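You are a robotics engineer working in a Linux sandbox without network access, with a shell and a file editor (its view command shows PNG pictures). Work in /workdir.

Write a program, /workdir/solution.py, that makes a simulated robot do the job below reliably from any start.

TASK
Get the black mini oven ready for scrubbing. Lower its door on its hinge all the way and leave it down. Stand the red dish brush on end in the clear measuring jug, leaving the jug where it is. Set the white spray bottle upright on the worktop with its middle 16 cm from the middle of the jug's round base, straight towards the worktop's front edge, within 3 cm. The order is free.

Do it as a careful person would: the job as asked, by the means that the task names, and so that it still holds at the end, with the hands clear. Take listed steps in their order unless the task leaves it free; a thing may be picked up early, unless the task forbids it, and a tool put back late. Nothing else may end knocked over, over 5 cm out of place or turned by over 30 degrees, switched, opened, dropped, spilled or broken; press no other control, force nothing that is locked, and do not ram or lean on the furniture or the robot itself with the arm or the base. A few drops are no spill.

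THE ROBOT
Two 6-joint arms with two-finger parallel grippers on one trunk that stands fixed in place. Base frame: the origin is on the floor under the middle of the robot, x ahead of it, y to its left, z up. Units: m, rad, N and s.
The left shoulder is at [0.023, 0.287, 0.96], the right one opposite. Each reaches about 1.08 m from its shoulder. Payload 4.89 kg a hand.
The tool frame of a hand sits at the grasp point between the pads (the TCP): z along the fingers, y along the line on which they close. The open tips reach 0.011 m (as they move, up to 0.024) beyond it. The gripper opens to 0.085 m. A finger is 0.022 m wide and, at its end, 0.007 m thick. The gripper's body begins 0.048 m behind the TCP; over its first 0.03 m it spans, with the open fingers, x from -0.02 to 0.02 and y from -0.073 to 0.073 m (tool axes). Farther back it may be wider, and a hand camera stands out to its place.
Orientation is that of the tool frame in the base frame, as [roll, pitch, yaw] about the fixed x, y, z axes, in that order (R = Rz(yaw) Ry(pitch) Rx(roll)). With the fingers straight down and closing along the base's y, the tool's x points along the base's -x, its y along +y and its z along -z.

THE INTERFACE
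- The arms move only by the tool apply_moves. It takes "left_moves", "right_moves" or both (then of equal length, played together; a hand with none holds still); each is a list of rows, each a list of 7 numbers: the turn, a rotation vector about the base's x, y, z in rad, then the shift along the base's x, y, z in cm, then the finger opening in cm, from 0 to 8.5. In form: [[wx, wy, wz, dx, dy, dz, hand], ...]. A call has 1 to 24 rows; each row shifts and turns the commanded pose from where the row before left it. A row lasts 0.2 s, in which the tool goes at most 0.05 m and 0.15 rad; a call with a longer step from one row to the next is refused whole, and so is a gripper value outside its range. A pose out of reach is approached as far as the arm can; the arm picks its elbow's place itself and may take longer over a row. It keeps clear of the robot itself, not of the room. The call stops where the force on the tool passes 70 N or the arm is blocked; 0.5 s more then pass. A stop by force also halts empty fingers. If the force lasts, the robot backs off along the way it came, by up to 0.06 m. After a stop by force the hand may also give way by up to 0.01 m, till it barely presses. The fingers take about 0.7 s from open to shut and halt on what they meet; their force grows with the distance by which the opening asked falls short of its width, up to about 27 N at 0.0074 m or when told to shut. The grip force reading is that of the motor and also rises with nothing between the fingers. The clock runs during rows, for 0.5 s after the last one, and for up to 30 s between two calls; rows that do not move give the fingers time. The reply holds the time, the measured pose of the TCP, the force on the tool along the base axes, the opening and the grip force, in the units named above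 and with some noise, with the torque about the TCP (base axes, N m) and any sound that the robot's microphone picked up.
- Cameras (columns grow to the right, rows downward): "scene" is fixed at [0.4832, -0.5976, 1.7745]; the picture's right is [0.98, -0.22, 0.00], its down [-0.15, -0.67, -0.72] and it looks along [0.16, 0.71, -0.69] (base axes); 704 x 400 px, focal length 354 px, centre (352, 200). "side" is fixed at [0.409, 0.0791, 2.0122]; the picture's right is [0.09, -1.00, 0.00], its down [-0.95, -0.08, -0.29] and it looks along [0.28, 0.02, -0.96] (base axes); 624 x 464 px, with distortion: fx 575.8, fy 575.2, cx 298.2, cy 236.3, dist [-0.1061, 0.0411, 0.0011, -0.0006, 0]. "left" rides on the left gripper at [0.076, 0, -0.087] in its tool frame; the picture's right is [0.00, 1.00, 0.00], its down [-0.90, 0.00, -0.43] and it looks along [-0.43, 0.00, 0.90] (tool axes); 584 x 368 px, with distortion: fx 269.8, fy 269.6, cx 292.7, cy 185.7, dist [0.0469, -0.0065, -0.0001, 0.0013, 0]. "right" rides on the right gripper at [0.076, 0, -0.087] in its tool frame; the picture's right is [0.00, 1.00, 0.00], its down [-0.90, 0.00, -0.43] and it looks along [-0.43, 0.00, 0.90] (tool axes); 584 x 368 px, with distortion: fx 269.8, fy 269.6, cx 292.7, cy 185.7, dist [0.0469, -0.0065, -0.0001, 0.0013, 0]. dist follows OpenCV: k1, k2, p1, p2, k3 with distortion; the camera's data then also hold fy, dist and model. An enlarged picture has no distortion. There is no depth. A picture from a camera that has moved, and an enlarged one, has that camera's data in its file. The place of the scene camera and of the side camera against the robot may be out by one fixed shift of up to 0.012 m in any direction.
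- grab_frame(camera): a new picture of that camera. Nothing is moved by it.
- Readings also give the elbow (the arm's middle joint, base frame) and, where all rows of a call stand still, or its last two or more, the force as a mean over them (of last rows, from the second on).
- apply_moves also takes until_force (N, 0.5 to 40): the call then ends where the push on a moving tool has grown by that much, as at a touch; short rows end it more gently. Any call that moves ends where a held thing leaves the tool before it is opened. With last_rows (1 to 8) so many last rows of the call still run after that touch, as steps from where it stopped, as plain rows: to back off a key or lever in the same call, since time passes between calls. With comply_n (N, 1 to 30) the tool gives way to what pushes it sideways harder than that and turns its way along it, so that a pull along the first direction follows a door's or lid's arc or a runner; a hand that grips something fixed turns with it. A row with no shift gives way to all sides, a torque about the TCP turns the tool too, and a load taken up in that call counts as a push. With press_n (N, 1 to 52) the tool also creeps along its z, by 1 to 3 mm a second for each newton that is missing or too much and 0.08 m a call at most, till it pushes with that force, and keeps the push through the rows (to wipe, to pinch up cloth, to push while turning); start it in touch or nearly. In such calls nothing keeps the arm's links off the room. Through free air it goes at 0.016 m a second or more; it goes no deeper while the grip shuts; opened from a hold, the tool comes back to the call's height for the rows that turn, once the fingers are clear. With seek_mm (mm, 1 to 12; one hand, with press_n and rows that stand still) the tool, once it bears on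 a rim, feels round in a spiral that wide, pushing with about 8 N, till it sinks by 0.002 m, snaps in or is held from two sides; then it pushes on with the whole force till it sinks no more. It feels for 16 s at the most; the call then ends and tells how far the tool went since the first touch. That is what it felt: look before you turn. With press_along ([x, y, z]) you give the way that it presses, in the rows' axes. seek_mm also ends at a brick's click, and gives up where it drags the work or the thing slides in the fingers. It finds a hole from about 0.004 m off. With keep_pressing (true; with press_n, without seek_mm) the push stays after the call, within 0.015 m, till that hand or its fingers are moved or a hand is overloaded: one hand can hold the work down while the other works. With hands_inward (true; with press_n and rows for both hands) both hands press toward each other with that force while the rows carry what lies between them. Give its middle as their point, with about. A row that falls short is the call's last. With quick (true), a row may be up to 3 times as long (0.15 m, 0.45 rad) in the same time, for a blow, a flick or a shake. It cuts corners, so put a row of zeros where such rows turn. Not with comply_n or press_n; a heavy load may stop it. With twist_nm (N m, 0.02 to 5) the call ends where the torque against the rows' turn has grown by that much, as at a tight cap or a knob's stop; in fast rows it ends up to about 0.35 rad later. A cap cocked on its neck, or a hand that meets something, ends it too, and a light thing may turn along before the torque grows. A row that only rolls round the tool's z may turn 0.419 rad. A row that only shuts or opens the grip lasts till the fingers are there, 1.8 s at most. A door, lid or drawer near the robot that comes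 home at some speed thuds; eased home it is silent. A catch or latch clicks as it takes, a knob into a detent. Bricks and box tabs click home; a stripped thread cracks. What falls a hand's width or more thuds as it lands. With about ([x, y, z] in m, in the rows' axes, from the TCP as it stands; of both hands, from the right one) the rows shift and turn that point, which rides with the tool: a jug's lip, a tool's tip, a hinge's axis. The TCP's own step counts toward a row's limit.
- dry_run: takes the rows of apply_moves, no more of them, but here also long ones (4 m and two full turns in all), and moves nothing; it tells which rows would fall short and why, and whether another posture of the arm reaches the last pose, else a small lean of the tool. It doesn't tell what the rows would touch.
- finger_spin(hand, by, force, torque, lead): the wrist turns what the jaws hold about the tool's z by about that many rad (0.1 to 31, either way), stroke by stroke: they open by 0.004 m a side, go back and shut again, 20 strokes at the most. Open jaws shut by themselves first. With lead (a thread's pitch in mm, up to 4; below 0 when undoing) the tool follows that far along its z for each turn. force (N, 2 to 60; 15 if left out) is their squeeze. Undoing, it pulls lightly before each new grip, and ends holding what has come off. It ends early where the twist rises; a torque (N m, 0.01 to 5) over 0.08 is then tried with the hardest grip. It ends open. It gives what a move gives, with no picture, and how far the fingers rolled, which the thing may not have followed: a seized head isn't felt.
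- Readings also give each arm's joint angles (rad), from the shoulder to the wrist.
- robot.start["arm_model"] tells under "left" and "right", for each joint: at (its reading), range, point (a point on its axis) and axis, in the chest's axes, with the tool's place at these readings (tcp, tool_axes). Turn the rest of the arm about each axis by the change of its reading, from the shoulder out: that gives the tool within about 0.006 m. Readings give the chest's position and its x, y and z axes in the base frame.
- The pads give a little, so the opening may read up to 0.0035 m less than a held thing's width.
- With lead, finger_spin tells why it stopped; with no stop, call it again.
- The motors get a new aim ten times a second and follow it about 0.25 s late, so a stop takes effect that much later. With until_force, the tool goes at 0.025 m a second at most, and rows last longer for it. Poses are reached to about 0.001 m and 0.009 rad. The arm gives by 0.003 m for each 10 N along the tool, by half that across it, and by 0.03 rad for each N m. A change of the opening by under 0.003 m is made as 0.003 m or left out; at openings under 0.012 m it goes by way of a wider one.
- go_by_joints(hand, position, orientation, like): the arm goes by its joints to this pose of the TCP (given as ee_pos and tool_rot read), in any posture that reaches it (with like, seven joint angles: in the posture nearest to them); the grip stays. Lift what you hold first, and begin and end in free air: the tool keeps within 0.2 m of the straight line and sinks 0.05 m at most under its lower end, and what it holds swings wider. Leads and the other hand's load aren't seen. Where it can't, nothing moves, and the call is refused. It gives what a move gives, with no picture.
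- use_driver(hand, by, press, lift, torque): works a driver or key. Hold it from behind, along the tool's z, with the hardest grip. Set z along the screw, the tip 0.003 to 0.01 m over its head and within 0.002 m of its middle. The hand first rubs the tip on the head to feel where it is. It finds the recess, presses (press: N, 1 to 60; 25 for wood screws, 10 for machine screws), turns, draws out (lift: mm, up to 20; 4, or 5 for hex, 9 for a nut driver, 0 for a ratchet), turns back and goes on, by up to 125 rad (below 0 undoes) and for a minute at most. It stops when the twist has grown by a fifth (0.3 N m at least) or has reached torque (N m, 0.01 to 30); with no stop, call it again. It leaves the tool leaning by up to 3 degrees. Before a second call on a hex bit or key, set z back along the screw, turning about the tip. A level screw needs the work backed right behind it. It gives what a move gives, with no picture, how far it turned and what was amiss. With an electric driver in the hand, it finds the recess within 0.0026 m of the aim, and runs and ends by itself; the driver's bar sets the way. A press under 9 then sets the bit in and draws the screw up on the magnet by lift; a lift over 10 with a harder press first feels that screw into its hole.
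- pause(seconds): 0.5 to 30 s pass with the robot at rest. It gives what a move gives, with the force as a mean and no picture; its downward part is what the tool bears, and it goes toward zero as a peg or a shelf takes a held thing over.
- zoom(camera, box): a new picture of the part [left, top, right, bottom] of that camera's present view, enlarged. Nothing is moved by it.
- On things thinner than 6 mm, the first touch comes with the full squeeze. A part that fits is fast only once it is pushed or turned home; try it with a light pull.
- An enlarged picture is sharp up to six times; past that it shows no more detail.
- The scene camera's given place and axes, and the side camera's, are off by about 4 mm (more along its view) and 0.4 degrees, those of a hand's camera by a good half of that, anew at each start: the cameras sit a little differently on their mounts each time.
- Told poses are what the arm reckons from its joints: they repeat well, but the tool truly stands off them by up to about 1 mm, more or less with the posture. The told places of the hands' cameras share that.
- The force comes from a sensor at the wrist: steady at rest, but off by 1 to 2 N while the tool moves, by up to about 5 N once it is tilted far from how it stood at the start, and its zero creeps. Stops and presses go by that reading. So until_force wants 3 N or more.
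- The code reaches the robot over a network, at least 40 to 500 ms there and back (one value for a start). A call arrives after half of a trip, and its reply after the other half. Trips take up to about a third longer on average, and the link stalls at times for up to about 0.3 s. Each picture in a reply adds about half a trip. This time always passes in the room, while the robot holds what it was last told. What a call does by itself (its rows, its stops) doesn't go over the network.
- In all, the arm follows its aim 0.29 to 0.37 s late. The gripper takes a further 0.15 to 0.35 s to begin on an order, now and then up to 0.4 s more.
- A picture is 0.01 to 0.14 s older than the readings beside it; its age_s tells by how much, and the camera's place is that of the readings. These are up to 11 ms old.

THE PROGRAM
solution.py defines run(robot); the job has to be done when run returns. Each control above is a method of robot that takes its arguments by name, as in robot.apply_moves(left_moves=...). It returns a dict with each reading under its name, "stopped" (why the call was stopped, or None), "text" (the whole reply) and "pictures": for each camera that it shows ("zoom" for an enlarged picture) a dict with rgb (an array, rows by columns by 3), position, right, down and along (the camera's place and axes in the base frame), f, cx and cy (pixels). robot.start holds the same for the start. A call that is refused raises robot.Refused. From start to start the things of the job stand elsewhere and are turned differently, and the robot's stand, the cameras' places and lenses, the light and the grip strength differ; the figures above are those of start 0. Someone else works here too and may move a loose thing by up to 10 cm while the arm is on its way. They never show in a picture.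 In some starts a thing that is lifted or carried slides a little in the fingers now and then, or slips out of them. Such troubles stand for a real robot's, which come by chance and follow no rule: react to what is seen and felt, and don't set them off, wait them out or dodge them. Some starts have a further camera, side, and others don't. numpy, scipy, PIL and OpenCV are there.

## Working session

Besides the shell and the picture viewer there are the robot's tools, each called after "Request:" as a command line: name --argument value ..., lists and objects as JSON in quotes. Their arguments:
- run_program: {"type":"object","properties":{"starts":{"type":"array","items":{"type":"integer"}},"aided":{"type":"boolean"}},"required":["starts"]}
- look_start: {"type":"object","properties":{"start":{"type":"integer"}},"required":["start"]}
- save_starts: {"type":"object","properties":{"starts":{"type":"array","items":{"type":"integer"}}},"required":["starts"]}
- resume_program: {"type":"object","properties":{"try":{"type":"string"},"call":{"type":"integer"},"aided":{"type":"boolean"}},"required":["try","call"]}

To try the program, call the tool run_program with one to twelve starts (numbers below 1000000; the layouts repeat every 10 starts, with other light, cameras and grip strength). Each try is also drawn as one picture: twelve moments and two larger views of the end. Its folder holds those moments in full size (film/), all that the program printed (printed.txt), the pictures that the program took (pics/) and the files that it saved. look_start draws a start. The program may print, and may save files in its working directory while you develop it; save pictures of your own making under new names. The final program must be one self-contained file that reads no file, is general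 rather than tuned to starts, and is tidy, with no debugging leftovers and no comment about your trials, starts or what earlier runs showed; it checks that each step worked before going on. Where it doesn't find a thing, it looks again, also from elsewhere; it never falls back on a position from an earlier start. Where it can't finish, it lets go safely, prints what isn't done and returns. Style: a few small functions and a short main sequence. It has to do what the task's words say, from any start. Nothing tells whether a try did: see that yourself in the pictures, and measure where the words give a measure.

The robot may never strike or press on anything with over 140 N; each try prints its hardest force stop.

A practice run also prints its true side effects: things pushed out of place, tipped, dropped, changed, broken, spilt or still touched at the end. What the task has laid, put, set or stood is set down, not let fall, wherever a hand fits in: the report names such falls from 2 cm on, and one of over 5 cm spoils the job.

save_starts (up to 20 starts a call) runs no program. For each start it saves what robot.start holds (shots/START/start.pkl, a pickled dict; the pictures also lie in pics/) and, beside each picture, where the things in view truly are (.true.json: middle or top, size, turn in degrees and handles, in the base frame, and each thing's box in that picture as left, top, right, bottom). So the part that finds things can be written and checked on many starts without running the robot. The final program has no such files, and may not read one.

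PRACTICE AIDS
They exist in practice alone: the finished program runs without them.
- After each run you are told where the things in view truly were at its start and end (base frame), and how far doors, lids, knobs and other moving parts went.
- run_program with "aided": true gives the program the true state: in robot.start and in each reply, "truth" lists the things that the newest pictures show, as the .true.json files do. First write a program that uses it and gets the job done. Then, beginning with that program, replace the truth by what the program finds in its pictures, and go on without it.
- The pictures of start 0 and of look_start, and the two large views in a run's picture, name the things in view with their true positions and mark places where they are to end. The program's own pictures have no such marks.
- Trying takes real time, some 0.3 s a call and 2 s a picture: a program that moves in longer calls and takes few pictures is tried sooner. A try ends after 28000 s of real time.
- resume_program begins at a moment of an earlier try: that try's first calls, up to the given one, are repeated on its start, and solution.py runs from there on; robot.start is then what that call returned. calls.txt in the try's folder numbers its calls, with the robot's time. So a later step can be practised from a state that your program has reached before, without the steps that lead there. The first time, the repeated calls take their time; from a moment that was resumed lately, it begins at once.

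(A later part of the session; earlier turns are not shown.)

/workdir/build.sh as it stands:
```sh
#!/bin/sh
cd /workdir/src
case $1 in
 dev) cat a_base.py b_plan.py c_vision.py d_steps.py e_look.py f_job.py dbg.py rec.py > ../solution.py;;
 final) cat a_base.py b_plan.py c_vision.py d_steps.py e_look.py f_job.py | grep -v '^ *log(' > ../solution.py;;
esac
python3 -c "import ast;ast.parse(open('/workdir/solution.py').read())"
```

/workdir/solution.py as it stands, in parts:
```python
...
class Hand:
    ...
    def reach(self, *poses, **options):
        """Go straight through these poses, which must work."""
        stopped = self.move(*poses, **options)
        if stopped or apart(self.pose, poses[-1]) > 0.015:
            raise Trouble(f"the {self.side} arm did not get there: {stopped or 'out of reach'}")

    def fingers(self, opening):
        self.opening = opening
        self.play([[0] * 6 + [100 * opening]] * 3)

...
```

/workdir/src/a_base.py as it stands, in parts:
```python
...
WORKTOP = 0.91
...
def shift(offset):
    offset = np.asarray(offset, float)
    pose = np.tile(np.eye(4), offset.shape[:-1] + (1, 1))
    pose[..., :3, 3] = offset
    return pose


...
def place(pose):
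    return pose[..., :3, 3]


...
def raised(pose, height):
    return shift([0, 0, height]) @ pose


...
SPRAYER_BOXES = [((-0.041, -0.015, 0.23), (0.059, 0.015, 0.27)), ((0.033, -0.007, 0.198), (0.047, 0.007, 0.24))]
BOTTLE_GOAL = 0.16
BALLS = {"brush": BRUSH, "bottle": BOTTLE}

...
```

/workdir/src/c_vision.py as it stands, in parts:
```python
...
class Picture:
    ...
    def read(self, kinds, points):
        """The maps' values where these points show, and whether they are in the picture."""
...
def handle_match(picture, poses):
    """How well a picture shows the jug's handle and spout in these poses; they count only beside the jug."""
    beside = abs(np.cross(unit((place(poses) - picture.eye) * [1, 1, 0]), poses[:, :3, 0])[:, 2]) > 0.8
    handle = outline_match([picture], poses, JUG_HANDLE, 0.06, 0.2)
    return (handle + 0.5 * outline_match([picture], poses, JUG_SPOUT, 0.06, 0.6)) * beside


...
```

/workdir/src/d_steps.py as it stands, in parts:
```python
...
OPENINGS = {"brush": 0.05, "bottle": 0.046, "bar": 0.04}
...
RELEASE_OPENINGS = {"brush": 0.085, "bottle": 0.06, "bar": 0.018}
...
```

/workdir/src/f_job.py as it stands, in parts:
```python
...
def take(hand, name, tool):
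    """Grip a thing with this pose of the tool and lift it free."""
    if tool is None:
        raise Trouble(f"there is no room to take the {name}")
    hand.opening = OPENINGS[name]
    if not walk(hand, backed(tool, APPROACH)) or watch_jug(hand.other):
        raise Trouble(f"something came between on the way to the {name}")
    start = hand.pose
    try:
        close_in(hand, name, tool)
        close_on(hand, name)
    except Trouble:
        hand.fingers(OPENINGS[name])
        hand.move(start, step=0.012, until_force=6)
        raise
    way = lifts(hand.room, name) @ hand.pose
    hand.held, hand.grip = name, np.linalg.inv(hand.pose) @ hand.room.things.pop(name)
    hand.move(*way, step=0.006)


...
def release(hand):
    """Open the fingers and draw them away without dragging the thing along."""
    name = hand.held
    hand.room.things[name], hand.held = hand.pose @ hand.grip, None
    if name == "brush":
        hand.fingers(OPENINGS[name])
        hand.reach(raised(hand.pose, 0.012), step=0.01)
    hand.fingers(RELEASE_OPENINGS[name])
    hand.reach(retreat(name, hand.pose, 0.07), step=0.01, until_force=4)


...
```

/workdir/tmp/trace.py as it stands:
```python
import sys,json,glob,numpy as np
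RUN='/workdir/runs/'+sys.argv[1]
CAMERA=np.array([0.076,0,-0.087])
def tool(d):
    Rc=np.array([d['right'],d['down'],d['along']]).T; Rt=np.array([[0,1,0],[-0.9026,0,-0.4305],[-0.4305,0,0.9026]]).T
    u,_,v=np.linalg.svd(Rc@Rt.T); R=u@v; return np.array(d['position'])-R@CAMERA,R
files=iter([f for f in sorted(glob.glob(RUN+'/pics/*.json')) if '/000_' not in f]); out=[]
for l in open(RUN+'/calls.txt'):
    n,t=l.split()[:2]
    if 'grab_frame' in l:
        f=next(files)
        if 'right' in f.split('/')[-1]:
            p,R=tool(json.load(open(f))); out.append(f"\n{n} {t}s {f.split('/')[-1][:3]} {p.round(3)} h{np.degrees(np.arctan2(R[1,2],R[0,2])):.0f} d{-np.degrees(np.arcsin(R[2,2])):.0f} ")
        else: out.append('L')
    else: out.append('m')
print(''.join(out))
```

```bash
cd /workdir && cat src/d_steps.py src/e_look.py
```

```text
# ---------------------------------------------------------------- choosing grips and goals

OPENINGS = {"brush": 0.05, "bottle": 0.046, "bar": 0.04}
GRIP_WIDTHS = {"brush": (0.012, 0.03), "bottle": (0.024, 0.04), "bar": (0.007, 0.02)}
RELEASE_OPENINGS = {"brush": 0.085, "bottle": 0.06, "bar": 0.018}
APPROACH = 0.09


def choose(gaps, dislike, enough=0.03):
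    """Of choices with these clearances, the number of the best one, or None if all are too tight."""
    pick = (np.minimum(gaps, enough) - dislike - (gaps < 0.005)).argmax()
    return pick if gaps[pick] >= 0.005 else None


def in_jug(room, brush, depth=0.0):
    """Whether the brush stands head down in the jug, at least so far under the rim."""
    if "jug" not in room.things:
        return False
    head = carry(brush, [BRUSH_HEAD])[0] - place(room.things["jug"])
    return norm(head[:2]) < JUG_BASE_RADIUS and head[2] < JUG_HEIGHT - depth and brush[2, 0] < -0.6


def lifts(room, name):
    """The changes of pose that take a thing up until it hangs free; a fallen bottle is first tipped onto its base."""
    pose = room.things[name]
    height = JUG_HEIGHT + 0.03 if in_jug(room, pose) else CARRY_HEIGHTS[name]
    if name == "brush" or rests_as_usual(pose):
        return shift(np.outer([0.5, 1], height * Z))
    turns = np.outer(np.linspace(0.15, 1, 6), unit(np.cross(pose[:3, 2], Z)) * np.arccos(pose[2, 2]))
    arc = settled(name, about(place(pose), spin(turns)) @ pose)
    return np.vstack([arc, raised(arc[-1:], height)]) @ np.linalg.inv(pose)


def grip_gaps(hand, name, grips):
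    """The room for closing in on a thing with these tool poses, and for lifting it."""
    poses = [backed(grips, distance) for distance in (0, 0.03, 0.06, APPROACH)]
    poses += [lift @ grips for lift in lifts(hand.room, name)]
    return hand.clearance(np.stack(poses, 1), OPENINGS[name], (name, "worktop")).min(-1)


def brush_grips(brush, spots, tilts, leans, rolls):
    """Tool poses across the brush's handle, kept off the worktop, and how far they stop short of it."""
    heights = np.interp(spots, BRUSH_SECTIONS[:, 0], BRUSH_SECTIONS[:, 2])
    along = turn(Z, heading_of(brush)) @ spin(np.arcsin(-brush[2, 0]) * Y)
    grips = (shift(carry(brush, spots[:, None] * X + heights[:, None] * Z)) @ along
             @ turn(X, leans) @ pointing(180, 90 + tilts, rolls))
    tips = carry(grips, grid((-0.011, 0.011), (-0.022, 0.022), [0.023]).T)
    short = (WORKTOP + 0.0015 - tips[..., 2].min(-1)).clip(0) / (-grips[:, 2, 2]).clip(0.1)
    return grips @ shift(-short[:, None] * Z), short


def bottle_side(room):
    """1 where the bottle stands to the left of the jug, -1 where it stands to the right."""
    return np.sign((place(room.things.get("bottle", room.kitchen)) - place(room.things["jug"])) @ room.kitchen[:3, 1])


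def insertions(room, grip):
    """Poses of the brush, held so, over the jug and on its floor, leaning away from the bottle; and their dislike."""
    jug = place(room.things["jug"])
    headings, leans = grid(range(-60, 76, 15), (90, 125, 55))
    axes = turn(Z, heading_of(room.kitchen) - bottle_side(room) * leans)[:, :3, 1]
    roll = np.degrees(np.arctan2(grip[2, 1], -grip[2, 2]))
    upright = turn(Z, headings + 180) @ turn(Y, 90) @ turn(X, -roll) @ shift(-BRUSH_HEAD)
    floors = shift(jug + 0.029 * Z) @ turn(axes, 10) @ upright
    dislike = 6e-5 * abs(headings - 25 * bottle_side(room)) + 7e-5 * (leans - 55)
    return np.stack([raised(floors, JUG_HEIGHT + 0.025), floors], 1), dislike


def insertion_gaps(hand, grip):
    """Tool poses, clearances and dislikes of the ways into the jug with the brush held so."""
    ways, dislike = insertions(hand.room, grip)
    tools = ways @ np.linalg.inv(grip)
    poses = np.concatenate([tools, backed(tools[:, 1:], 0.07)], 1)
    gaps = [hand.clearance(poses, opening, ("brush",)) for opening in (0.025, RELEASE_OPENINGS["brush"])]
    return tools, np.min(gaps, (0, 2)), dislike


def plan_insertion(hand):
    tools, gaps, dislike = insertion_gaps(hand, hand.grip)
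    pick = choose(gaps, dislike + 0.02 * apart(hand.pose, tools[:, 0]).clip(0, 0.12), 0.015)
    log("insertion", pick, gaps.max())
    if pick is None:
        raise Trouble("there is no room to put the brush in the jug")
    return tools[pick]


def plan_brush_grip(hand):
    """A tool pose that takes the brush deep between the pads, or None; and whether it can go into the jug so."""
    brush = hand.room.things["brush"]
    sides = (0, -12, 12, -24, 24) if abs(brush[2, 0]) < 0.3 else range(-180, 180, 20)
    spots, tilts, leans, rolls = grid((-0.08, -0.06, -0.047, -0.02, 0, 0.025), (-25, -8, 10, 24, 40), sides, (0, 180))
    grips, short = brush_grips(brush, spots, tilts, leans, rolls)
    gaps = grip_gaps(hand, "brush", grips)
    dislike = 4 * (short - 0.01).clip(0) + 0.045 * abs(grips[:, 2, 1]) + 3e-4 * abs(tilts - 20) + 4e-5 * rolls
    in_jug_gaps = np.zeros(len(grips))
    for i in np.flatnonzero((gaps > 0.005) & (spots < -0.04) & (tilts > 0) & (short < 0.02)):
        in_jug_gaps[i] = min(insertion_gaps(hand, np.linalg.inv(grips[i]) @ brush)[1].max(), 0.015)
    fit = in_jug_gaps > 0.01
    pick = choose(gaps, dislike - in_jug_gaps - 0.1 * fit + 0.1 * abs(spots) * ~fit)
    log("brush grip", hand.side, *(() if pick is None else (spots[pick], tilts[pick], leans[pick], rolls[pick], gaps[pick], in_jug_gaps[pick], short[pick])))
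    return (None, False) if pick is None else (grips[pick], fit[pick])


def plan_bottle_grip(hand):
    """A tool pose for taking the bottle by its neck, past the sprayer; None if there is no room."""
    bottle = hand.room.things["bottle"]
    standing = rests_as_usual(bottle)
    headings, dips, rolls = grid(range(0, 360, 5), (10, 15, 20, 25), (0, 180))
    grips = backed(bottle @ shift((0.195 if standing else 0.182) * Z) @ pointing(headings, dips, rolls), 0.007)
    poses = np.stack([backed(grips, distance) for distance in (0, 0.015, 0.03, 0.06)], 1)
    balls = moved(poses, gripper_balls(OPENINGS["bottle"]))
    sprayer = box_gap(balls, bottle, SPRAYER_BOXES).min(-1)
    usable = (sprayer > 0) & (box_gap(balls, hand.room.kitchen, WORKTOP_BOXES).min(-1) > 0.002)
    gaps = np.where(usable, grip_gaps(hand, "bottle", grips), -1)
    aside = abs(np.arctan2(grips[:, 1, 2], grips[:, 0, 2]) - 0.35) if standing else 7 * abs(grips[:, 2, 1])
    pick = choose(gaps, 3 * (0.006 - sprayer).clip(0) + 0.0029 * aside + 1e-4 * abs(dips - 20) + 4e-5 * rolls)
    log("bottle grip", *((headings[pick], dips[pick], rolls[pick], gaps[pick], sprayer[pick]) if pick is not None else ()))
    return None if pick is None else grips[pick]


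def would_hem_in(hand):
    """Whether the bottle can be taken now, but perhaps not once the brush leans in the jug."""
    room, lying, grips = hand.room, hand.room.things["brush"], []
    if "bottle" not in room.things or plan_bottle_grip(hand) is None:
        return False
    floor = shift(place(room.things["jug"]) + 0.03 * Z)
    for lean in (100, 120, 140):
        room.things["brush"] = floor @ turn(Z, 180 - bottle_side(room) * lean) @ turn(Y, 67) @ shift(-BRUSH_HEAD)
        grips.append(plan_bottle_grip(hand))
    room.things["brush"] = lying
    return any(grip is None for grip in grips)


def side_by_side(room):
    """Whether the brush and the bottle are near enough to be in each other's way."""
    things = room.things
    return {"brush", "bottle"} <= things.keys() and norm(place(things["brush"]) - place(things["bottle"])) < 0.3


def bottle_goal(room):
    return place(room.things["jug"]) - BOTTLE_GOAL * room.kitchen[:3, 0]


def retreat(name, tools, distance=APPROACH):
    """Tool poses after letting go: level from under the bottle's sprayer, else straight back."""
    return withdrawn(tools, distance) if name == "bottle" else backed(tools, distance)


def plan_setting_down(hand, poses, dislike=0.0):
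    """Of these resting poses for the held thing, the tool poses over and at the best one."""
    tools = poses @ np.linalg.inv(hand.grip)
    way = np.stack([raised(tools, CARRY_HEIGHTS[hand.held]), tools, retreat(hand.held, tools)], 1)
    gaps = np.minimum(hand.clearance(way, 0.06, ("worktop",)).min(-1),
                      hand.room.gap(moved(poses, BALLS[hand.held]), ("worktop",)))
    rolled = abs(wrist_roll(hand.base, tools) - wrist_roll(hand.base, hand.pose)) > 3
    pick = choose(gaps, dislike + 0.03 * apart(hand.pose, way[:, 0]) + 0.05 * rolled)
    if pick is None:
        raise Trouble(f"there is no room to set the {hand.held} down")
    log("set down", place(poses[pick]), heading_of(poses[pick]), gaps[pick])
    return way[pick]


def plan_bottle_place(hand):
    turns = heading_of(hand.pose @ hand.grip) + np.arange(-180, 180, 10.0)
    return plan_setting_down(hand, shift(bottle_goal(hand.room)) @ turn(Z, turns))


def plan_free_place(hand):
    """Tool poses for putting the held thing down on a roomy spot of the worktop, where it is easy to take again."""
    room = hand.room
    xs, ys, turns = grid(np.arange(-0.14, 0.2, 0.05), np.arange(-0.8, -0.15, 0.05), range(0, 360, 30))
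    spots = room.kitchen @ shift(np.stack([xs, ys, 0 * xs], -1)) @ turn(Z, turns)
    poses = settled(hand.held, spots @ resting(hand))
    balls = moved(poses, BALLS[hand.held])
    spares = [room.gap(balls, ("worktop",)), room.local(balls[..., :3])[..., 0].min(-1) - FRONT_EDGE + 0.03]
    if hand.held == "brush":
        again = spots @ shift([-0.045, 0, WORKTOP + 0.025]) @ pointing(180, 100)
        way = np.stack([again, backed(again, APPROACH)], 1)
        spares.append(3 * hand.clearance(way, OPENINGS["brush"], ("worktop",)).min(-1))
    else:
        spares.append(0.09 - 0.5 * xs)
        if "brush" in room.things:
            spares.append(0.6 * ball_gap(balls, moved(room.things["brush"], BRUSH)))
    return plan_setting_down(hand, poses, (0.09 - np.min(spares, 0)).clip(0))


def resting(hand):
    """The way of resting for the held thing: the bottle upright, the brush level under the hand."""
    if hand.held == "bottle":
        return np.eye(4)
    return turn(X, -np.degrees(np.arctan2(hand.grip[2, 1], -hand.grip[2, 2])))


def door_poses(kitchen, angles, along, skew, roll):
    """Tool poses with the door's bar between the fingertips; the hand levels out as the door sinks."""
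    bars = carry(door_pose(np.eye(4), angles), [BAR + along * Y])[..., 0, :]
    dips = np.interp(angles, (0, 75), (42, 13))
    return backed(kitchen @ shift(bars) @ turn(Y, dips) @ turn(Z, skew) @ pointing(0, 0, roll), 0.008)


def pressing_poses(kitchen, along, skew, roll):
    """Tool poses with the fingertips over the free edge of the lowered door, and just under it."""
    edge = carry(door_pose(np.eye(4), DOOR_DOWN), [DOOR_EDGE + along * Y])[0]
    tool = backed(kitchen @ shift(edge) @ turn(Y, 30) @ turn(Z, skew) @ pointing(0, 0, roll), 0.02)
    return np.array([raised(tool, 0.08), tool])


def plan_door(hands):
    """The hand that lowers the door best, and where along the bar, how skewed and how rolled."""
    room = hands[0].room
    choices = grid((0, -0.035, 0.035, -0.07, 0.07), range(-40, 41, 10), (90, -90)).T
    angles = np.linspace(room.door, 78, 9)
    arcs = np.array([door_poses(room.kitchen, angles, *choice) for choice in choices])
    presses = np.array([pressing_poses(room.kitchen, *choice) for choice in choices])
    in_door = moved(np.linalg.inv(door_pose(room.kitchen, angles)) @ arcs, gripper_balls(0.02))
    poses = np.concatenate([arcs, presses, backed(arcs[:, :1], APPROACH), withdrawn(arcs[:, -1:], 0.04)], 1)
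    gaps = np.array([hand.clearance(poses, 0.02, ("door", "worktop")).min(-1) for hand in hands])
    gaps = np.minimum(gaps, box_gap(in_door, np.eye(4), [DOOR_BOX]).min(-1) + 0.02).ravel()
    pick = choose(gaps, np.tile(0.05 * abs(choices[:, 0]) + 4e-4 * abs(choices[:, 1]), len(hands)), 0.02)
    if pick is None:
        raise Trouble("there is no room to lower the door")
    log("door plan", hands[pick // len(choices)].side, choices[pick % len(choices)], gaps[pick])
    return hands[pick // len(choices)], choices[pick % len(choices)]


# ---------------------------------------------------------------- looking

CAMERA, CAMERA_TILT = np.array([0.076, 0, -0.087]), 25.5

# A post is a place for a hand's camera and a point to look at, both in the kitchen's frame.
OVEN_POST = (-0.33, 0.04, 1.36), (0.0, 0.04, 1.08)
SIDE_POST = (-0.36, 0.50, 1.33), (-0.05, 0.04, 1.03)
WATCH_POST = (-0.36, -0.02, 1.36), (0.0, -0.45, 1.05)
HIGH_POST = (-0.24, -0.02, 1.47), (0.05, -0.45, 1.0)
SEARCH_POSTS = [((-0.29, -0.34, 1.37), (0.03, -0.38, 0.97)), ((-0.29, -0.64, 1.37), (0.03, -0.48, 0.97)),
                ((-0.16, -0.45, 1.33), (0.18, -0.45, 0.95)), ((-0.33, -0.22, 1.37), (-0.1, -0.1, 0.91)),
                ((-0.25, -0.55, 1.37), (0.0, -0.75, 0.91))]


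def viewpoints(eyes, target):
    """Tool poses that put the hand's camera at these places, looking at the target."""
    rays = unit(target - eyes)
    headings, dips = np.degrees([np.arctan2(rays[:, 1], rays[:, 0]), np.arcsin(-rays[:, 2])])
    return shift(eyes) @ pointing(headings, dips + CAMERA_TILT) @ shift(-CAMERA)


def go_to_post(hand, post):
    """Bring the hand's camera as near to a post as there is room for."""
    eye, target = carry(hand.room.kitchen, post)
    offsets = grid((0.04, 0, -0.04, -0.08, -0.14), (0, -0.06, 0.06, -0.12, 0.12), (0.05, 0, -0.04, -0.08, -0.12)).T
    poses = viewpoints(eye + offsets, target)
    pick = choose(hand.clearance(poses, 0.085), 0.05 * norm(offsets), 0.04)
    log("post", hand.side, post[0], None if pick is None else offsets[pick])
    if pick is None:
        raise Trouble("there is no room to look")
    if apart(hand.pose, poses[pick]) > 0.01:
        hand.travel(poses[pick])
    if hand.opening < 0.085:
        hand.fingers(0.085)


def snap(hand):
    """A picture from the hand's camera."""
    data = hand.robot.grab_frame(camera=hand.side)["pictures"][hand.side]
    balls = gripper_balls(hand.gap)
    fingers = moved(hand.pose, balls[balls[:, 3] < 0.015] * [1, 1, 1, 1.25])
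    poses = {**hand.room.things, **{each.held: each.pose @ each.grip for each in (hand, hand.other) if each.held}}
    bottle = moved(poses["bottle"], BOTTLE) if "bottle" in poses else BOTTLE[:0]
    return Picture(data, hand.room.kitchen, np.vstack([fingers, hand.other.balls()]), bottle)


def look_from(hand, post):
    """A list with the picture from a post; it is empty if the hand cannot get there."""
    try:
        go_to_post(hand, post)
    except Trouble:
        log("NO VIEW")
        return []
    return [snap(hand)]


def find_kitchen(right):
    """Find the oven, which fixes the kitchen's frame, first from afar and then from in front of it."""
    room, left = right.room, right.other
    for y, dip in ((0.36, 62), (0.22, 55), (0.5, 68)):
        left.reach(shift([0.36, y, 1.3]) @ pointing(0, dip))
        right.reach(shift([0.36, y - 0.48, 1.3]) @ pointing(0, dip))
        pictures = [snap(left), snap(right)]
        room.kitchen = search_oven(pictures)
        if room.kitchen is not None:
            go_to_post(right, SEARCH_POSTS[0])
            closer = search_oven(pictures + look_from(left, OVEN_POST))
            room.kitchen = room.kitchen if closer is None else closer
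            return
    raise Trouble("the oven is not to be seen")


def locate(pictures, room, name):
    """Search the pictures for a thing and note its pose; returns whether it was seen."""
    pose = search_jug(pictures, room) if name == "jug" else search_thing(pictures, room, name)
    if pose is not None:
        room.things[name] = pose
    return pose is not None


def survey(right):
    """Find the loose things afresh, from more and more posts while one is missing."""
    room, missing = right.room, ["bottle", "brush", "jug"]
    pictures = look_from(right, SEARCH_POSTS[0]) + look_from(right.other, WATCH_POST)
    for post in SEARCH_POSTS[1:]:
        pictures += look_from(right, post)
        missing = [name for name in missing if len(pictures) < 2 or not locate(pictures, room, name)]
        if not missing:
            break
    room.things = {name: pose for name, pose in room.things.items() if name not in missing}


def look_at_door(left):
    """Note how far the door is down."""
    for post in (SIDE_POST, OVEN_POST):
        pictures = look_from(left, post)
        angle = search_door(pictures, left.room) if pictures else None
        if angle is not None:
            left.room.door = angle
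            return
    raise Trouble("the oven's door is not to be seen")


def has_moved(pictures, room, name):
    """Whether a coloured thing that should show in its place is seen elsewhere; notes its new pose."""
    last = room.things[name]
    _, found, covered = fit_thing(pictures, room, name, last, last, (0.01, 0.01, 0.01, 0.002, 0.002, 0.002))
    log("  still", name, found / covered, covered)
    doubtful = covered > 0.004 and found < 0.2 * covered
    return doubtful and locate(pictures, room, name) and apart(last, room.things[name], 0.05) > 0.012


def has_slid(pictures, hand):
    """Whether the held thing clearly sits otherwise between the pads than it did; notes the new grip."""
    arguments = pictures, hand.room, hand.held, hand.pose @ hand.grip, hand.pose
    as_before = fit_thing(*arguments, (0.01, 0.005, 0.005, 0.001, 0.002, 0.001))[1]
    pose, found, covered = fit_thing(*arguments, (0.08, 0.12, 0.02, 0.008, 0.0015, 0.008))
    slid = found > 1.16 * max(as_before, 0.2 * covered)
    log("  held", hand.held, slid, "share", as_before / covered, found / covered, "at", place(pose), np.degrees(np.arccos(pose[2, 2].clip(-1, 1))))
    if slid:
        hand.fingers(0)
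        hand.check_grip()
        hand.grip = np.linalg.inv(hand.pose) @ pose
    return slid


def anything_shifted(hand):
    """Look with both hands whether the load has slid or a coloured thing was moved."""
    hand.check_grip()
    room, pictures = hand.room, [snap(hand.other), snap(hand)]
    loose = [name for name in SKINS if name in room.things and not in_jug(room, room.things[name])]
    shifts = [has_moved(pictures, room, name) for name in loose if hand.held != "bottle"]
    return (hand.held and has_slid(pictures, hand)) or any(shifts)


def jug_stays(pictures, jug):
    """Whether a picture shows the jug in its place, or none has a view of that place."""
    nearby = shift(grid((-0.004, 0, 0.004), (-0.004, 0, 0.004), [0]).T) @ jug
    wall = carry(jug, [(x, y, z) for x, y, z in grid((-0.04, 0, 0.04), (-0.05, 0.05), (0, 0.05, 0.1)).T])
    shares = [picture.shows(wall).mean() for picture in pictures]
    matches = [jug_match([picture], nearby).max() / share for picture, share in zip(pictures, shares) if share > 0.55]
    log("  jug still", np.array(shares), np.array(matches))
    return not matches or max(matches) > 0.6


def watch_jug(left):
    """Whether the watching hand misses the jug in its place, also from higher up, and finds it nearby; notes where."""
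    room, last = left.room, left.room.things.get("jug")
    pictures = [snap(left)]
    if last is None or jug_stays(pictures, last):
        return False
    pictures += look_from(left, HIGH_POST)
    go_to_post(left, WATCH_POST)
    jug = None if jug_stays(pictures, last) else search_jug(pictures, room)
    if jug is None or norm(place(jug) - place(last)) > 0.13:
        return False
    if "brush" in room.things and in_jug(room, room.things["brush"]):
        room.things["brush"] = shift(place(jug) - place(last)) @ room.things["brush"]
    room.things["jug"] = jug
    return norm(place(jug) - place(last)) > 0.012
```

```bash
cd /workdir && cat src/c_vision.py; ls runs | tail -12
```

```text
# ---------------------------------------------------------------- what the things look like

RED, ORANGE, BLUE, LIGHT, RANGE = range(5)


def skin(colour, sections, across, count, around, squareness=2.0):
    """Patches (place, outward area, colour) of a tube; a section is its middle and two half widths."""
    sections = np.array(sections, float)
    run = np.r_[0, norm(np.diff(sections, axis=0)).cumsum()]
    rings = np.array([np.interp(np.linspace(0, run[-1], count + 1), run, column) for column in sections.T]).T
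    angles = np.linspace(0, 2 * np.pi, around + 1)
    circle = np.array([np.cos(angles), np.sin(angles)]).T
    circle /= (abs(circle) ** squareness).sum(-1, keepdims=True) ** (1 / squareness)
    mesh = rings[:, None, :3] + (rings[:, None, 3:] * circle) @ np.array(across)
    a, b, c, d = mesh[:-1, :-1], mesh[:-1, 1:], mesh[1:, 1:], mesh[1:, :-1]
    patches = [(a + b + c + d) / 4, np.cross(c - a, d - b) / 2, np.full((count, around, 1), colour)]
    return np.concatenate(patches, -1).reshape(-1, 7)


def edge(start, end, dark, light, count):
    """Probes along a line, at two distances to its right, where it should be dark and light."""
    return np.linspace(*([*point, *unit(np.subtract(end, start)), dark, light] for point in (start, end)), count)


def rod(start, end, dark, light, count):
    return np.vstack([edge(start, end, dark, light, count), edge(end, start, dark, light, count)])


LABEL = skin(BLUE, [(0, 0, z, 0.0525, 0.029) for z in (0.013, 0.098)], (X, Y), 12, 40, 2.6)
COLLAR = skin(ORANGE, [(0, 0, z, r, r) for z, r in ((0.207, 0.017), (0.225, 0.017), (0.226, 0.01), (0.235, 0.01))],
              (X, Y), 10, 16)
TRIGGER = skin(ORANGE, [(x, 0, z, 0.004, 0.008) for x, z in ((0.041, 0.2), (0.043, 0.222), (0.033, 0.25))],
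               (X, Y), 9, 8, 4)
NOZZLE = skin(ORANGE, [(x, 0, 0.258, r, r) for x, r in ((0.045, 0.009), (0.058, 0.009), (0.059, 0))], (Y, Z), 6, 12, 5)
SKINS = {"brush": skin(RED, BRUSH_SECTIONS, (Y, Z), 44, 11),
         "bottle": np.vstack([LABEL[LABEL[:, 1] > 0.015], COLLAR, TRIGGER, NOZZLE])}

# Uncoloured parts that hide the skin, a spot that is surely coloured, and the ways of resting, the usual one first.
HIDERS = {"brush": [((0.078, -0.02, -0.02), (0.122, 0.02, 0.002))],
          "bottle": [((-0.041, -0.013, 0.243), (0.044, 0.013, 0.269)), ((-0.041, -0.013, 0.231), (-0.018, 0.013, 0.26)),
                     ((-0.012, -0.012, 0.15), (0.012, 0.012, 0.227))]}
MARKS = {"brush": (RED, np.array([-0.06, 0, -0.009])), "bottle": (ORANGE, np.array([0, 0, 0.216]))}
BRUSH_RESTS = [(0, 0), (-5, 138), (-5, -138), (-2, 90), (-2, -90), (33, 0), (33, 180),
               (66, 0), (66, 110), (70, 180), (66, -110)]
ATTITUDES = {"brush": [turn(Y, pitch) @ turn(X, roll) for pitch, roll in BRUSH_RESTS],
             "bottle": [turn(X, roll) for roll in (0, 88, -88, 72, -72, 55, -55)] + [turn(Y, -85)]}

JUG_SIDES = np.vstack([np.linspace([0, 0, 0.01, 0, 0, way, 0.047, 0.054], [0, 0, 0.135, 0, 0, way, 0.056, 0.063], 14)
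                       for way in (1, -1)])
JUG_FOOT = np.array([[0.049 * np.cos(a), 0.049 * np.sin(a), 0.002, -np.sin(a), np.cos(a), 0, -0.003, 0.003]
                     for a in np.radians(np.linspace(110, 250, 14))])
JUG_HANDLE = rod((0.094, 0, 0.05), (0.097, 0, 0.12), 0.003, 0.012, 10)
JUG_SPOUT = rod((-0.058, 0, 0.125), (-0.068, 0, 0.141), 0, 0.006, 6)
BAR_OUTLINE = rod(BAR - 0.115 * Y, BAR + 0.115 * Y, 0.011, 0, 14)
DOOR_OUTLINE = np.vstack([edge((0.003, -0.142, 0.99), (0.003, -0.142, 1.165), 0.006, -0.006, 14),
                          edge((0.003, 0.215, 1.165), (0.003, 0.215, 0.99), 0.006, -0.006, 14)])
OVEN_CORNERS = [(0, 0.217, 1.175), (0, 0.217, 0.926), (0, -0.218, 0.926), (0, -0.218, 1.175)]
OVEN_OUTLINE = np.vstack([edge(start, end, -0.005, 0.005, 16) for start, end in zip(OVEN_CORNERS, OVEN_CORNERS[1:])])


# ---------------------------------------------------------------- matching shapes to pictures

def evidence(rgb):
    """Maps of the evidence, from -1 to 1, for each colour (dark pixels tell little), and of log brightness."""
    r, g, b = np.moveaxis(rgb, -1, 0)
    top = rgb.max(-1)
    strengths = [(r - g - 1.5 * (g - b).clip(0)) / 0.24, np.minimum(r - g, 1.5 * (g - b)) / 0.16,
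                 (b - g - 0.5 * (g - r).clip(0)) / 0.09]
    colours = (2 * np.array(strengths) / (top + 0.1) - 2).clip(-1, 1)
    colours = np.where(colours < 0, colours * (top / 0.25 - 0.7).clip(0, 1), colours)
    colours[BLUE] = cv2.morphologyEx(colours[BLUE], cv2.MORPH_CLOSE, np.ones((7, 7)))
    return [*colours, np.log(rgb.mean(-1) + 0.08)]


class Picture:
    """A hand camera's picture, freed of its colour cast and its distortion, and what is known to block its view."""

    def __init__(self, data, kitchen, arms, bottle):
        lens = np.array([[data["f"], 0, data["cx"]], [0, data.get("fy", data["f"]), data["cy"]], [0, 0, 1]])
        self.eye = np.array(data["position"], float)
        self.matrix = lens @ np.array([data["right"], data["down"], data["along"]])
        self.arms = arms
        rgb = cv2.GaussianBlur(np.float32(data["rgb"]), (0, 0), 0.7)
        paleness = rgb.min(-1)
        white = np.median(rgb[paleness >= np.percentile(paleness, 70)], axis=0)
        distortion = np.array(data.get("dist", [0] * 5), float)
        straight = cv2.initUndistortRectifyMap(lens, distortion, None, lens, paleness.shape[::-1], cv2.CV_32F)
        rgb = cv2.remap(rgb / white, *straight, cv2.INTER_LINEAR, borderMode=cv2.BORDER_REPLICATE)
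        rows, columns = np.indices(paleness.shape)
        rays = unit(np.stack([columns, rows, np.ones_like(rows)], -1) @ np.linalg.inv(self.matrix).T)
        self.maps = np.float32([*evidence(rgb), self.ranges(rays, np.vstack([arms, bottle]))])
        if kitchen is not None:
            self.maps[RED][self.below_worktop(rays, kitchen) & (self.maps[RED] > 0)] = 0

    def ranges(self, rays, balls):
        """How far each pixel sees before it comes close to one of these balls."""
        offsets, radii = balls[:, :3] - self.eye, balls[:, 3] + 0.006
        along = rays[2::4, 2::4] @ offsets.T
        hit = along > np.sqrt((norm(offsets) ** 2 - radii ** 2).clip(0))
        coarse = np.where(hit, along - radii - 0.03, 10).min(-1)
        return cv2.resize(coarse, rays.shape[1::-1], interpolation=cv2.INTER_NEAREST)

    def below_worktop(self, rays, kitchen):
        """The pixels that look past the worktop's edge, where the cupboard fronts are red too."""
        drop = (WORKTOP - 0.03 - self.eye[2]) / np.minimum(rays[..., 2:], -1e-6)
        return (self.eye - place(kitchen) + rays * drop) @ kitchen[:3, 0] < FRONT_EDGE + 0.01

    def shows(self, points):
        return self.read(RANGE, points)[0] > norm(points - self.eye)

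    def read(self, kinds, points):
        """The maps' values where these points show, and whether they are in the picture."""
        u, v, depth = np.moveaxis((points - self.eye) @ self.matrix.T, -1, 0)
        columns, rows = ((value / depth.clip(0.01) + 0.5).astype(int) for value in (u, v))
        _, height, width = self.maps.shape
        inside = (depth > 0.01) & (columns > 0) & (columns < width) & (rows > 0) & (rows < height)
        return self.maps[kinds, rows * inside, columns * inside] * inside, inside


def refine(score, pose, frame, spread, rounds=7):
    """The best pose near this one. The spread is that of turns (rad) and shifts (m) along a frame's axes."""
    random = np.random.default_rng(0)
    spread = np.array(spread, float)
    middle, scatter = np.zeros(6), np.eye(6)
    best = middle
    for count in (300,) + (70,) * rounds:
        steps = np.vstack([best, middle, random.multivariate_normal(middle, scatter, count)])
        poses = frame @ shift(steps[:, 3:] * spread[3:]) @ spin(steps[:, :3] * spread[:3]) @ np.linalg.inv(frame) @ pose
        order = (0.004 * (steps[:, spread > 0] ** 2).sum(-1) - score(poses)).argsort()[:10]
        best, middle = steps[order[0]], steps[order[:4]].mean(0)
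        scatter = 0.2 * scatter + 0.1 * (steps[order] - middle).T @ (steps[order] - middle)
    return poses[order[0]]


def outline_match(pictures, poses, outline, contrast, limit=np.inf):
    """How well, up to 1, the pictures show an outline in these poses; steps over the limit do not count."""
    points, along = carry(poses, outline[:, :3]), outline[:, 3:6] @ np.swapaxes(poses[..., :3, :3], -1, -2)
    total = 0
    for picture in pictures:
        right = unit(np.cross(points - picture.eye, along))
        (dark, in_dark), (light, in_light) = (picture.read(LIGHT, points + outline[:, [i]] * right) for i in (6, 7))
        step = (light - dark) * (in_dark & in_light & (abs(light - dark) < limit) & picture.shows(points))
        total = total + (step / np.hypot(step, contrast)).mean(-1)
    return total / len(pictures)


def oven_match(pictures, poses):
    return outline_match(pictures, poses, OVEN_OUTLINE, 0.8) + 0.3 * outline_match(pictures, poses, BAR_OUTLINE, 0.8)


def jug_match(pictures, poses):
    """How well the best three pictures show the jug's faint sides and the near half of its foot at these places."""
    matches = []
    for picture in pictures:
        away = place(poses) - picture.eye
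        facing = shift(place(poses)) @ spin(np.arctan2(away[..., 1], away[..., 0])[..., None] * Z)
        matches.append(outline_match([picture], facing, np.vstack([JUG_SIDES, JUG_FOOT]), 0.06, 0.45))
    return np.sort(matches, 0)[-3:].mean(0)


def unhidden(picture, room, name, pose):
    """The patches of a thing that its own parts, the oven, the bottle and the robot leave in sight."""
    patches = SKINS[name]
    points = carry(pose, patches[:, :3])
    towards = unit(picture.eye - points)
    near = chain(points + 0.004 * towards, points + 0.05 * towards, 0.0, 12)
    far = chain(points + 0.03 * towards, points + 0.4 * towards, 0.0, 12)
    balls = picture.arms
    if name != "bottle" and "bottle" in room.things:
        balls = np.vstack([balls, moved(room.things["bottle"], BOTTLE)])
    offsets = balls[:, :3] - points[:, None]
    ahead = (offsets * towards[:, None]).sum(-1).clip(0, norm(picture.eye - points)[:, None])
    clear = (norm(offsets - ahead[..., None] * towards[:, None]) > balls[:, 3]).all(-1)
    return patches[clear & (box_gap(near, pose, HIDERS[name]) > 0) & (box_gap(far, room.kitchen, [OVEN_BOX]) > 0)]


def colour_match(views, poses):
    """How much of their colours the patches find in these poses, and how much of the pictures they cover."""
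    found = covered = 0
    for picture, patches, weight in views:
        towards = (picture.eye - place(poses))[..., None, :] @ poses[..., :3, :3] - patches[:, :3]
        sizes = weight * (towards * patches[:, 3:6]).sum(-1).clip(0) / norm(towards) ** 3
        values, inside = picture.read(patches[:, 6].astype(int), carry(poses, patches[:, :3]))
        found, covered = found + (sizes * values).sum(-1), covered + (sizes * inside).sum(-1)
    return found, covered + 1e-3


def settled(name, poses):
    """The poses lowered or raised until the thing rests on the worktop."""
    balls = moved(poses, BALLS[name])
    return shift((WORKTOP - (balls[..., 2] - balls[..., 3]).min(-1))[..., None] * Z) @ poses


def fit_thing(pictures, room, name, pose, frame, spread, put=np.asarray):
    """A coloured thing's best pose near a guess, how much of it matches, and how much of it should show."""
    for reach in np.outer((1, 0.35), spread):
        views = [(each, unhidden(each, room, name, pose), norm(each.eye - place(frame))) for each in pictures]
        size = colour_match(views, pose)[1]
        pose = put(refine(lambda poses: colour_match(views, put(poses))[0] / size, pose, frame, reach))
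    return (pose, *colour_match(views, pose))


def rests_as_usual(pose):
    return pose[2, 2] > 0.9999


def fit_resting(pictures, room, name, pose):
    """Fit a thing on the worktop; one that rests in the usual way can only shift and turn."""
    sway = (0.4 if name == "brush" else 0.12, 0.12, 0.12, 0.006, 0.006, 0.006)
    spread = (0, 0, 0.1, 0.006, 0.006, 0) if rests_as_usual(pose) else sway
    frame = pose @ shift(MARKS[name][1])
    return fit_thing(pictures, room, name, pose, frame, spread, lambda poses: settled(name, poses))


def worktop_spots(room, height, step):
    """Points at a height over all of the worktop that the oven and the fruit bowl leave free."""
    xs, ys = grid(np.arange(FRONT_EDGE - 0.05, 0.38, step), np.arange(-1.0, 0.25, step))
    return carry(room.kitchen, np.stack([xs, ys, 0 * xs + height], -1)[(xs < 0) | (abs(ys + 0.48) < 0.26)])


def search_thing(pictures, room, name):
    """Look all over the worktop for a coloured thing, in each way that it can rest. None if it is not seen."""
    colour, mark = MARKS[name]
    views = [(picture, SKINS[name][::7], 1) for picture in pictures]
    guesses = []
    for attitude in ATTITUDES[name]:
        spots = worktop_spots(room, carry(settled(name, attitude), [mark])[0, 2], 0.008)
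        votes = sum(picture.read(colour, spots)[0].clip(0) for picture in pictures)
        spots = spots[np.argsort(-votes)[:min(150, (votes > 0.9).sum() + 1)]]
        for headings in np.arange(0, 360, 6).reshape(2, -1):
            poses = (shift(spots)[:, None] @ turn(Z, headings) @ attitude @ shift(-mark)).reshape(-1, 4, 4)
            found = colour_match(views, poses)[0]
            guesses.append((found.max(), poses[found.argmax()]))
    guesses = [pose for _, pose in guesses[:2] + sorted(guesses[2:], key=lambda guess: -guess[0])[:4]]
    if name in room.things:
        guesses.append(settled(name, room.things[name]))
    fits = [fit_resting(pictures, room, name, pose) for pose in guesses]
    pose, found, covered = max(fits, key=lambda fit: fit[1] * (1.06 if rests_as_usual(fit[0]) else 1))
    log("  search", name, place(pose), "yaw", heading_of(pose), "up", pose[2, 2], "share", found / covered, "found", found, np.array([f[1] for f in fits]) / found)
    return pose if found > max(0.3 * covered, 0.003) else None


def handle_match(picture, poses):
    """How well a picture shows the jug's handle and spout in these poses; they count only beside the jug."""
    beside = abs(np.cross(unit((place(poses) - picture.eye) * [1, 1, 0]), poses[:, :3, 0])[:, 2]) > 0.8
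    handle = outline_match([picture], poses, JUG_HANDLE, 0.06, 0.2)
    return (handle + 0.5 * outline_match([picture], poses, JUG_SPOUT, 0.06, 0.6)) * beside


def search_jug(pictures, room):
    """Look all over the worktop for the jug, preferring its last pose. None if it is not seen."""
    last = room.things.get("jug", np.zeros((4, 4)))

    def score(poses):
        return jug_match(pictures, poses) + 0.2 * (norm(place(poses) - place(last)) < 0.012)

    spots = shift(worktop_spots(room, WORKTOP, 0.006))
    rough = spots[score(spots).argmax()]
    jug = refine(lambda poses: jug_match(pictures, poses), rough, rough, (0, 0, 0, 0.004, 0.004, 0), 3)
    turned = jug @ turn(Z, np.arange(0, 360, 3))
    handles = sum(handle_match(picture, turned) for picture in pictures) + 0.35 * (turned[:, :3, 0] @ last[:3, 0] > 0.99)
    log("  search jug", place(jug), heading_of(turned[handles.argmax()]), jug_match(pictures, jug), handles.max())
    return turned[handles.argmax()] if score(jug) > 0.55 else None


def search_oven(pictures):
    """The kitchen's frame, from the oven's dark front and bright bar. None if it is not seen."""
    xs, ys = grid(np.arange(0.5, 1.0, 0.007), np.arange(-0.1, 0.7, 0.007))
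    spots = shift(np.stack([xs, ys, 0 * xs], -1))
    rough = spots[oven_match(pictures, spots).argmax()]
    kitchen = refine(lambda poses: oven_match(pictures, poses), rough, rough, (0, 0, 0.01, 0.008, 0.008, 0))
    log("  search oven", place(kitchen), heading_of(kitchen), oven_match(pictures, kitchen))
    return kitchen if oven_match(pictures, kitchen) > 0.42 else None


def search_door(pictures, room):
    """The door's angle, from its bar and its edges. None if it is not seen."""
    angles = np.arange(0, 90, 0.5)
    poses = door_pose(room.kitchen, angles)
    matches = sum(outline_match(pictures, poses, outline, 0.8).clip(0) for outline in (DOOR_OUTLINE, BAR_OUTLINE))
    log("  search door", angles[matches.argmax()], matches.max(), matches[abs(angles - angles[matches.argmax()]) > 8].max())
    return angles[matches.argmax()] if matches.max() > 0.35 else None
027_start89
028_start80
028_start81
028_start84
028_start88
029_start82
029_start89
030_start90
030_start91
030_start92
030_start93
030_start94
```

```bash
cd /workdir && cat runs/030_start94/printed.txt | tail -20; ls runs/030_start94; python3 tmp/trace.py 030_start94 | sed -n 1,140p | cut -c1-170
```

```text
place_bottle: the right arm did not get there: stopped in row 3 (right hand): the force on the tool changed by as much as was asked; the commanded pose now lies on the row's line, as far along as the tool got
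calls.txt
film.png
printed.txt
solution.pyTraceback (most recent call last):
  File "/workdir/tmp/trace.py", line 11, in <module>
    f=next(files)
StopIteration
```

```bash
cd /workdir && cut -c1-200 runs/030_start94/calls.txt | sed -n 1,200p | grep -v grab_frame | head -120
```

```text
1 1.7 s apply_moves
2 3.3 s apply_moves
5 5.7 s apply_moves
6 7.3 s apply_moves
9 10.2 s apply_moves
11 12.6 s apply_moves
13 20.5 s apply_moves
16 22.9 s apply_moves
19 25.4 s apply_moves
22 27.8 s apply_moves
25 31.1 s apply_moves
31 36.0 s apply_moves
34 38.8 s apply_moves
35 41.0 s apply_moves
36 43.3 s apply_moves
40 47.7 s apply_moves
43 49.7 s apply_moves
46 51.7 s apply_moves
50 56.0 s apply_moves
51 58.0 s apply_moves
52 59.1 s apply_moves
53 61.0 s apply_moves
54 64.6 s apply_moves
55 67.8 s apply_moves
56 69.9 s apply_moves
57 71.5 s apply_moves
60 74.0 s apply_moves
62 81.1 s apply_moves
65 83.3 s apply_moves
68 85.4 s apply_moves
71 87.7 s apply_moves
74 89.8 s apply_moves
80 93.9 s apply_moves
83 96.8 s apply_moves
84 98.8 s apply_moves
85 101.1 s apply_moves
89 105.1 s apply_moves
92 107.4 s apply_moves
95 109.8 s apply_moves
98 112.1 s apply_moves
101 114.5 s apply_moves
104 116.8 s apply_moves
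107 119.4 s apply_moves
111 125.9 s apply_moves
112 130.8 s apply_moves
113 132.8 s apply_moves
114 133.9 s apply_moves
115 135.9 s apply_moves
116 139.4 s apply_moves
117 142.4 s apply_moves
120 145.0 s apply_moves
122 154.2 s apply_moves
125 156.3 s apply_moves
128 158.4 s apply_moves
131 160.4 s apply_moves
134 162.4 s apply_moves
137 164.7 s apply_moves
143 168.6 s apply_moves
146 171.4 s apply_moves
147 173.3 s apply_moves
148 175.0 s apply_moves
151 176.9 s apply_moves
153 181.0 s apply_moves
156 187.6 s apply_moves
159 194.3 s apply_moves
162 199.2 s apply_moves
166 202.1 s apply_moves
167 203.8 s apply_moves
168 205.4 s apply_moves
169 208.7 s apply_moves
170 212.4 s apply_moves
171 214.0 s apply_moves
172 216.0 s apply_moves
175 218.5 s apply_moves
177 225.7 s apply_moves
180 227.8 s apply_moves
183 229.9 s apply_moves
189 233.9 s apply_moves
192 236.8 s apply_moves
193 238.7 s apply_moves
194 240.2 s apply_moves
197 242.2 s apply_moves
199 244.2 s apply_moves
```

```bash
cd /workdir && cp -r src old/src_ctx6 && python3 - <<'EOF'
import re
def sub(path, old, new):
    s = open(path).read()
    assert s.count(old) == 1, (path, old, s.count(old))
    open(path, "w").write(s.replace(old, new))

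sub("src/f_job.py", '''    if name == "brush":
        hand.fingers(OPENINGS[name])
        hand.reach(raised(hand.pose, 0.012), step=0.01)
    hand.fingers(RELEASE_OPENINGS[name])
''', '''    hand.fingers(OPENINGS[name])
    # The fingers go up from the brush, but down from a sprayer that has sunk towards them.
    rise = 0.012 if name == "brush" else np.clip(WORKTOP + NECK_HEIGHT + 0.003 - place(hand.pose)[2], -0.02, 0)
    hand.reach(raised(hand.pose, rise), step=0.01)
    hand.fingers(RELEASE_OPENINGS[name])
''')
sub("src/a_base.py", "BOTTLE_GOAL = 0.16\n", "NECK_HEIGHT = 0.195\nBOTTLE_GOAL = 0.16\n")
sub("src/d_steps.py", "shift((0.195 if standing else 0.182) * Z)", "shift((NECK_HEIGHT if standing else 0.182) * Z)")
sub("src/c_vision.py", '''    handles = sum(handle_match(picture, turned) for picture in pictures) + 0.35 * (turned[:, :3, 0] @ last[:3, 0] > 0.99)
''', '''    as_before = turned[:, :3, 0] @ last[:3, 0] > 0.99
    handles = sum(handle_match(picture, turned) for picture in pictures) + 0.35 * as_before
''')
EOF
./build.sh final && awk 'length>120' solution.py; grep -n "log(" solution.py; wc -l solution.py; python3 -m pyflakes solution.py 2>&1 | head
```

```text
514:    return [*colours, np.log(rgb.mean(-1) + 0.08)]
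1327 solution.py
python3.13: No module named pyflakes
```

Request:
run_program --starts '[95,104]'

```text
start 95: the program ran to its end; ended at 239 s after 152 calls; force stops 0; side effects: none; picture: runs/031_start95/film.png
truly, at the start (base frame, m): mini oven door middle [0.727, 0.359, 1.053], turned to -0.0 degrees (shut 0.0, open 88.0); dish brush middle [0.681, -0.042, 0.93], turned -167.0 degrees; jug top [0.808, -0.187, 0.914], turned -90.0 degrees; spray bottle middle [0.925, -0.157, 1.045], turned -90.0 degrees; mini oven temperature dial middle [0.713, 0.139, 1.102], turned to 0.0 degrees (shut 0.0, open 270.0)
truly, at the end (base frame, m): mini oven door middle [0.607, 0.359, 0.948], turned to 82.7 degrees (shut 0.0, open 88.0); dish brush middle [0.81, -0.221, 1.023], turned 73.0 degrees; jug top [0.808, -0.187, 0.914], turned -90.0 degrees; spray bottle middle [0.647, -0.182, 1.045], turned -90.0 degrees; right red kitchen unit worktop top [0.808, 0.323, 0.91], turned -90.0 degrees; spray bottle trigger middle [0.647, -0.145, 1.135], turned to -0.0 degrees (shut 0.0, open 20.0); mini oven temperature dial middle [0.713, 0.139, 1.102], turned to 0.0 degrees (shut 0.0, open 270.0); mini oven timer dial middle [0.713, 0.139, 1.004], turned to 0.0 degrees (shut 0.0, open 270.0); measuring jug middle [0.808, -0.201, 0.982], turned -90.0 degrees
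truly, parts that move: mini oven door turns from 0 (shut) to 88 (open) degrees: -0 at the start, -0 to 82.7 on the way, 82.7 at the end; mini oven temperature dial turns from 0 (shut) to 270 (open) degrees: 0 at the start, 0 to 0 on the way, 0 at the end; mini oven timer dial turns from 0 (shut) to 270 (open) degrees: 0 at the start, 0 to 0 on the way, 0 at the end; spray bottle trigger turns from 0 (shut) to 20 (open) degrees: -0 at the start, -0 to -0 on the way, -0 at the end; top right red kitchen unit drawer slides from 0 (shut) to 475 (open) mm: 0 at the start, 0 to 0 on the way, 0 at the end; right red kitchen unit cupboard door turns from 0 (shut) to 94 (open) degrees: 0 at the start, 0 to 0 on the way, 0 at the end

start 104: the program ran to its end; ended at 324 s after 205 calls; force stops 0; side effects: none; picture: runs/031_start104/film.png
truly, at the start (base frame, m): mini oven door middle [0.727, 0.359, 1.053], turned to -0.0 degrees (shut 0.0, open 88.0); dish brush middle [0.625, 0.151, 0.93], turned 147.0 degrees; jug top [0.889, -0.156, 0.914], turned -90.0 degrees; spray bottle middle [0.919, 0.035, 1.045], turned -90.0 degrees; mini oven temperature dial middle [0.713, 0.138, 1.102], turned to 0.0 degrees (shut 0.0, open 270.0)
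truly, at the end (base frame, m): mini oven door middle [0.607, 0.359, 0.948], turned to 82.7 degrees (shut 0.0, open 88.0); dish brush middle [0.888, -0.195, 1.027], turned 64.0 degrees; jug top [0.889, -0.156, 0.914], turned -90.0 degrees; spray bottle middle [0.731, -0.155, 1.045], turned -91.0 degrees; right red kitchen unit worktop top [0.808, 0.322, 0.91], turned -90.0 degrees; spray bottle trigger middle [0.732, -0.118, 1.135], turned to -0.0 degrees (shut 0.0, open 20.0); mini oven temperature dial middle [0.713, 0.138, 1.102], turned to 0.0 degrees (shut 0.0, open 270.0); mini oven timer dial middle [0.713, 0.138, 1.004], turned to 0.0 degrees (shut 0.0, open 270.0)
truly, parts that move: mini oven door turns from 0 (shut) to 88 (open) degrees: -0 at the start, -0 to 82.7 on the way, 82.7 at the end; mini oven temperature dial turns from 0 (shut) to 270 (open) degrees: 0 at the start, 0 to 0 on the way, 0 at the end; mini oven timer dial turns from 0 (shut) to 270 (open) degrees: 0 at the start, 0 to 0 on the way, 0 at the end; spray bottle trigger turns from 0 (shut) to 20 (open) degrees: -0 at the start, -0 to -0 on the way, -0 at the end; right red kitchen unit cupboard door turns from 0 (shut) to 94 (open) degrees: 0 at the start, 0 to 0 on the way, 0 at the end; top right red kitchen unit drawer slides from 0 (shut) to 475 (open) mm: 0 at the start, 0 to 0 on the way, 0 at the end
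```

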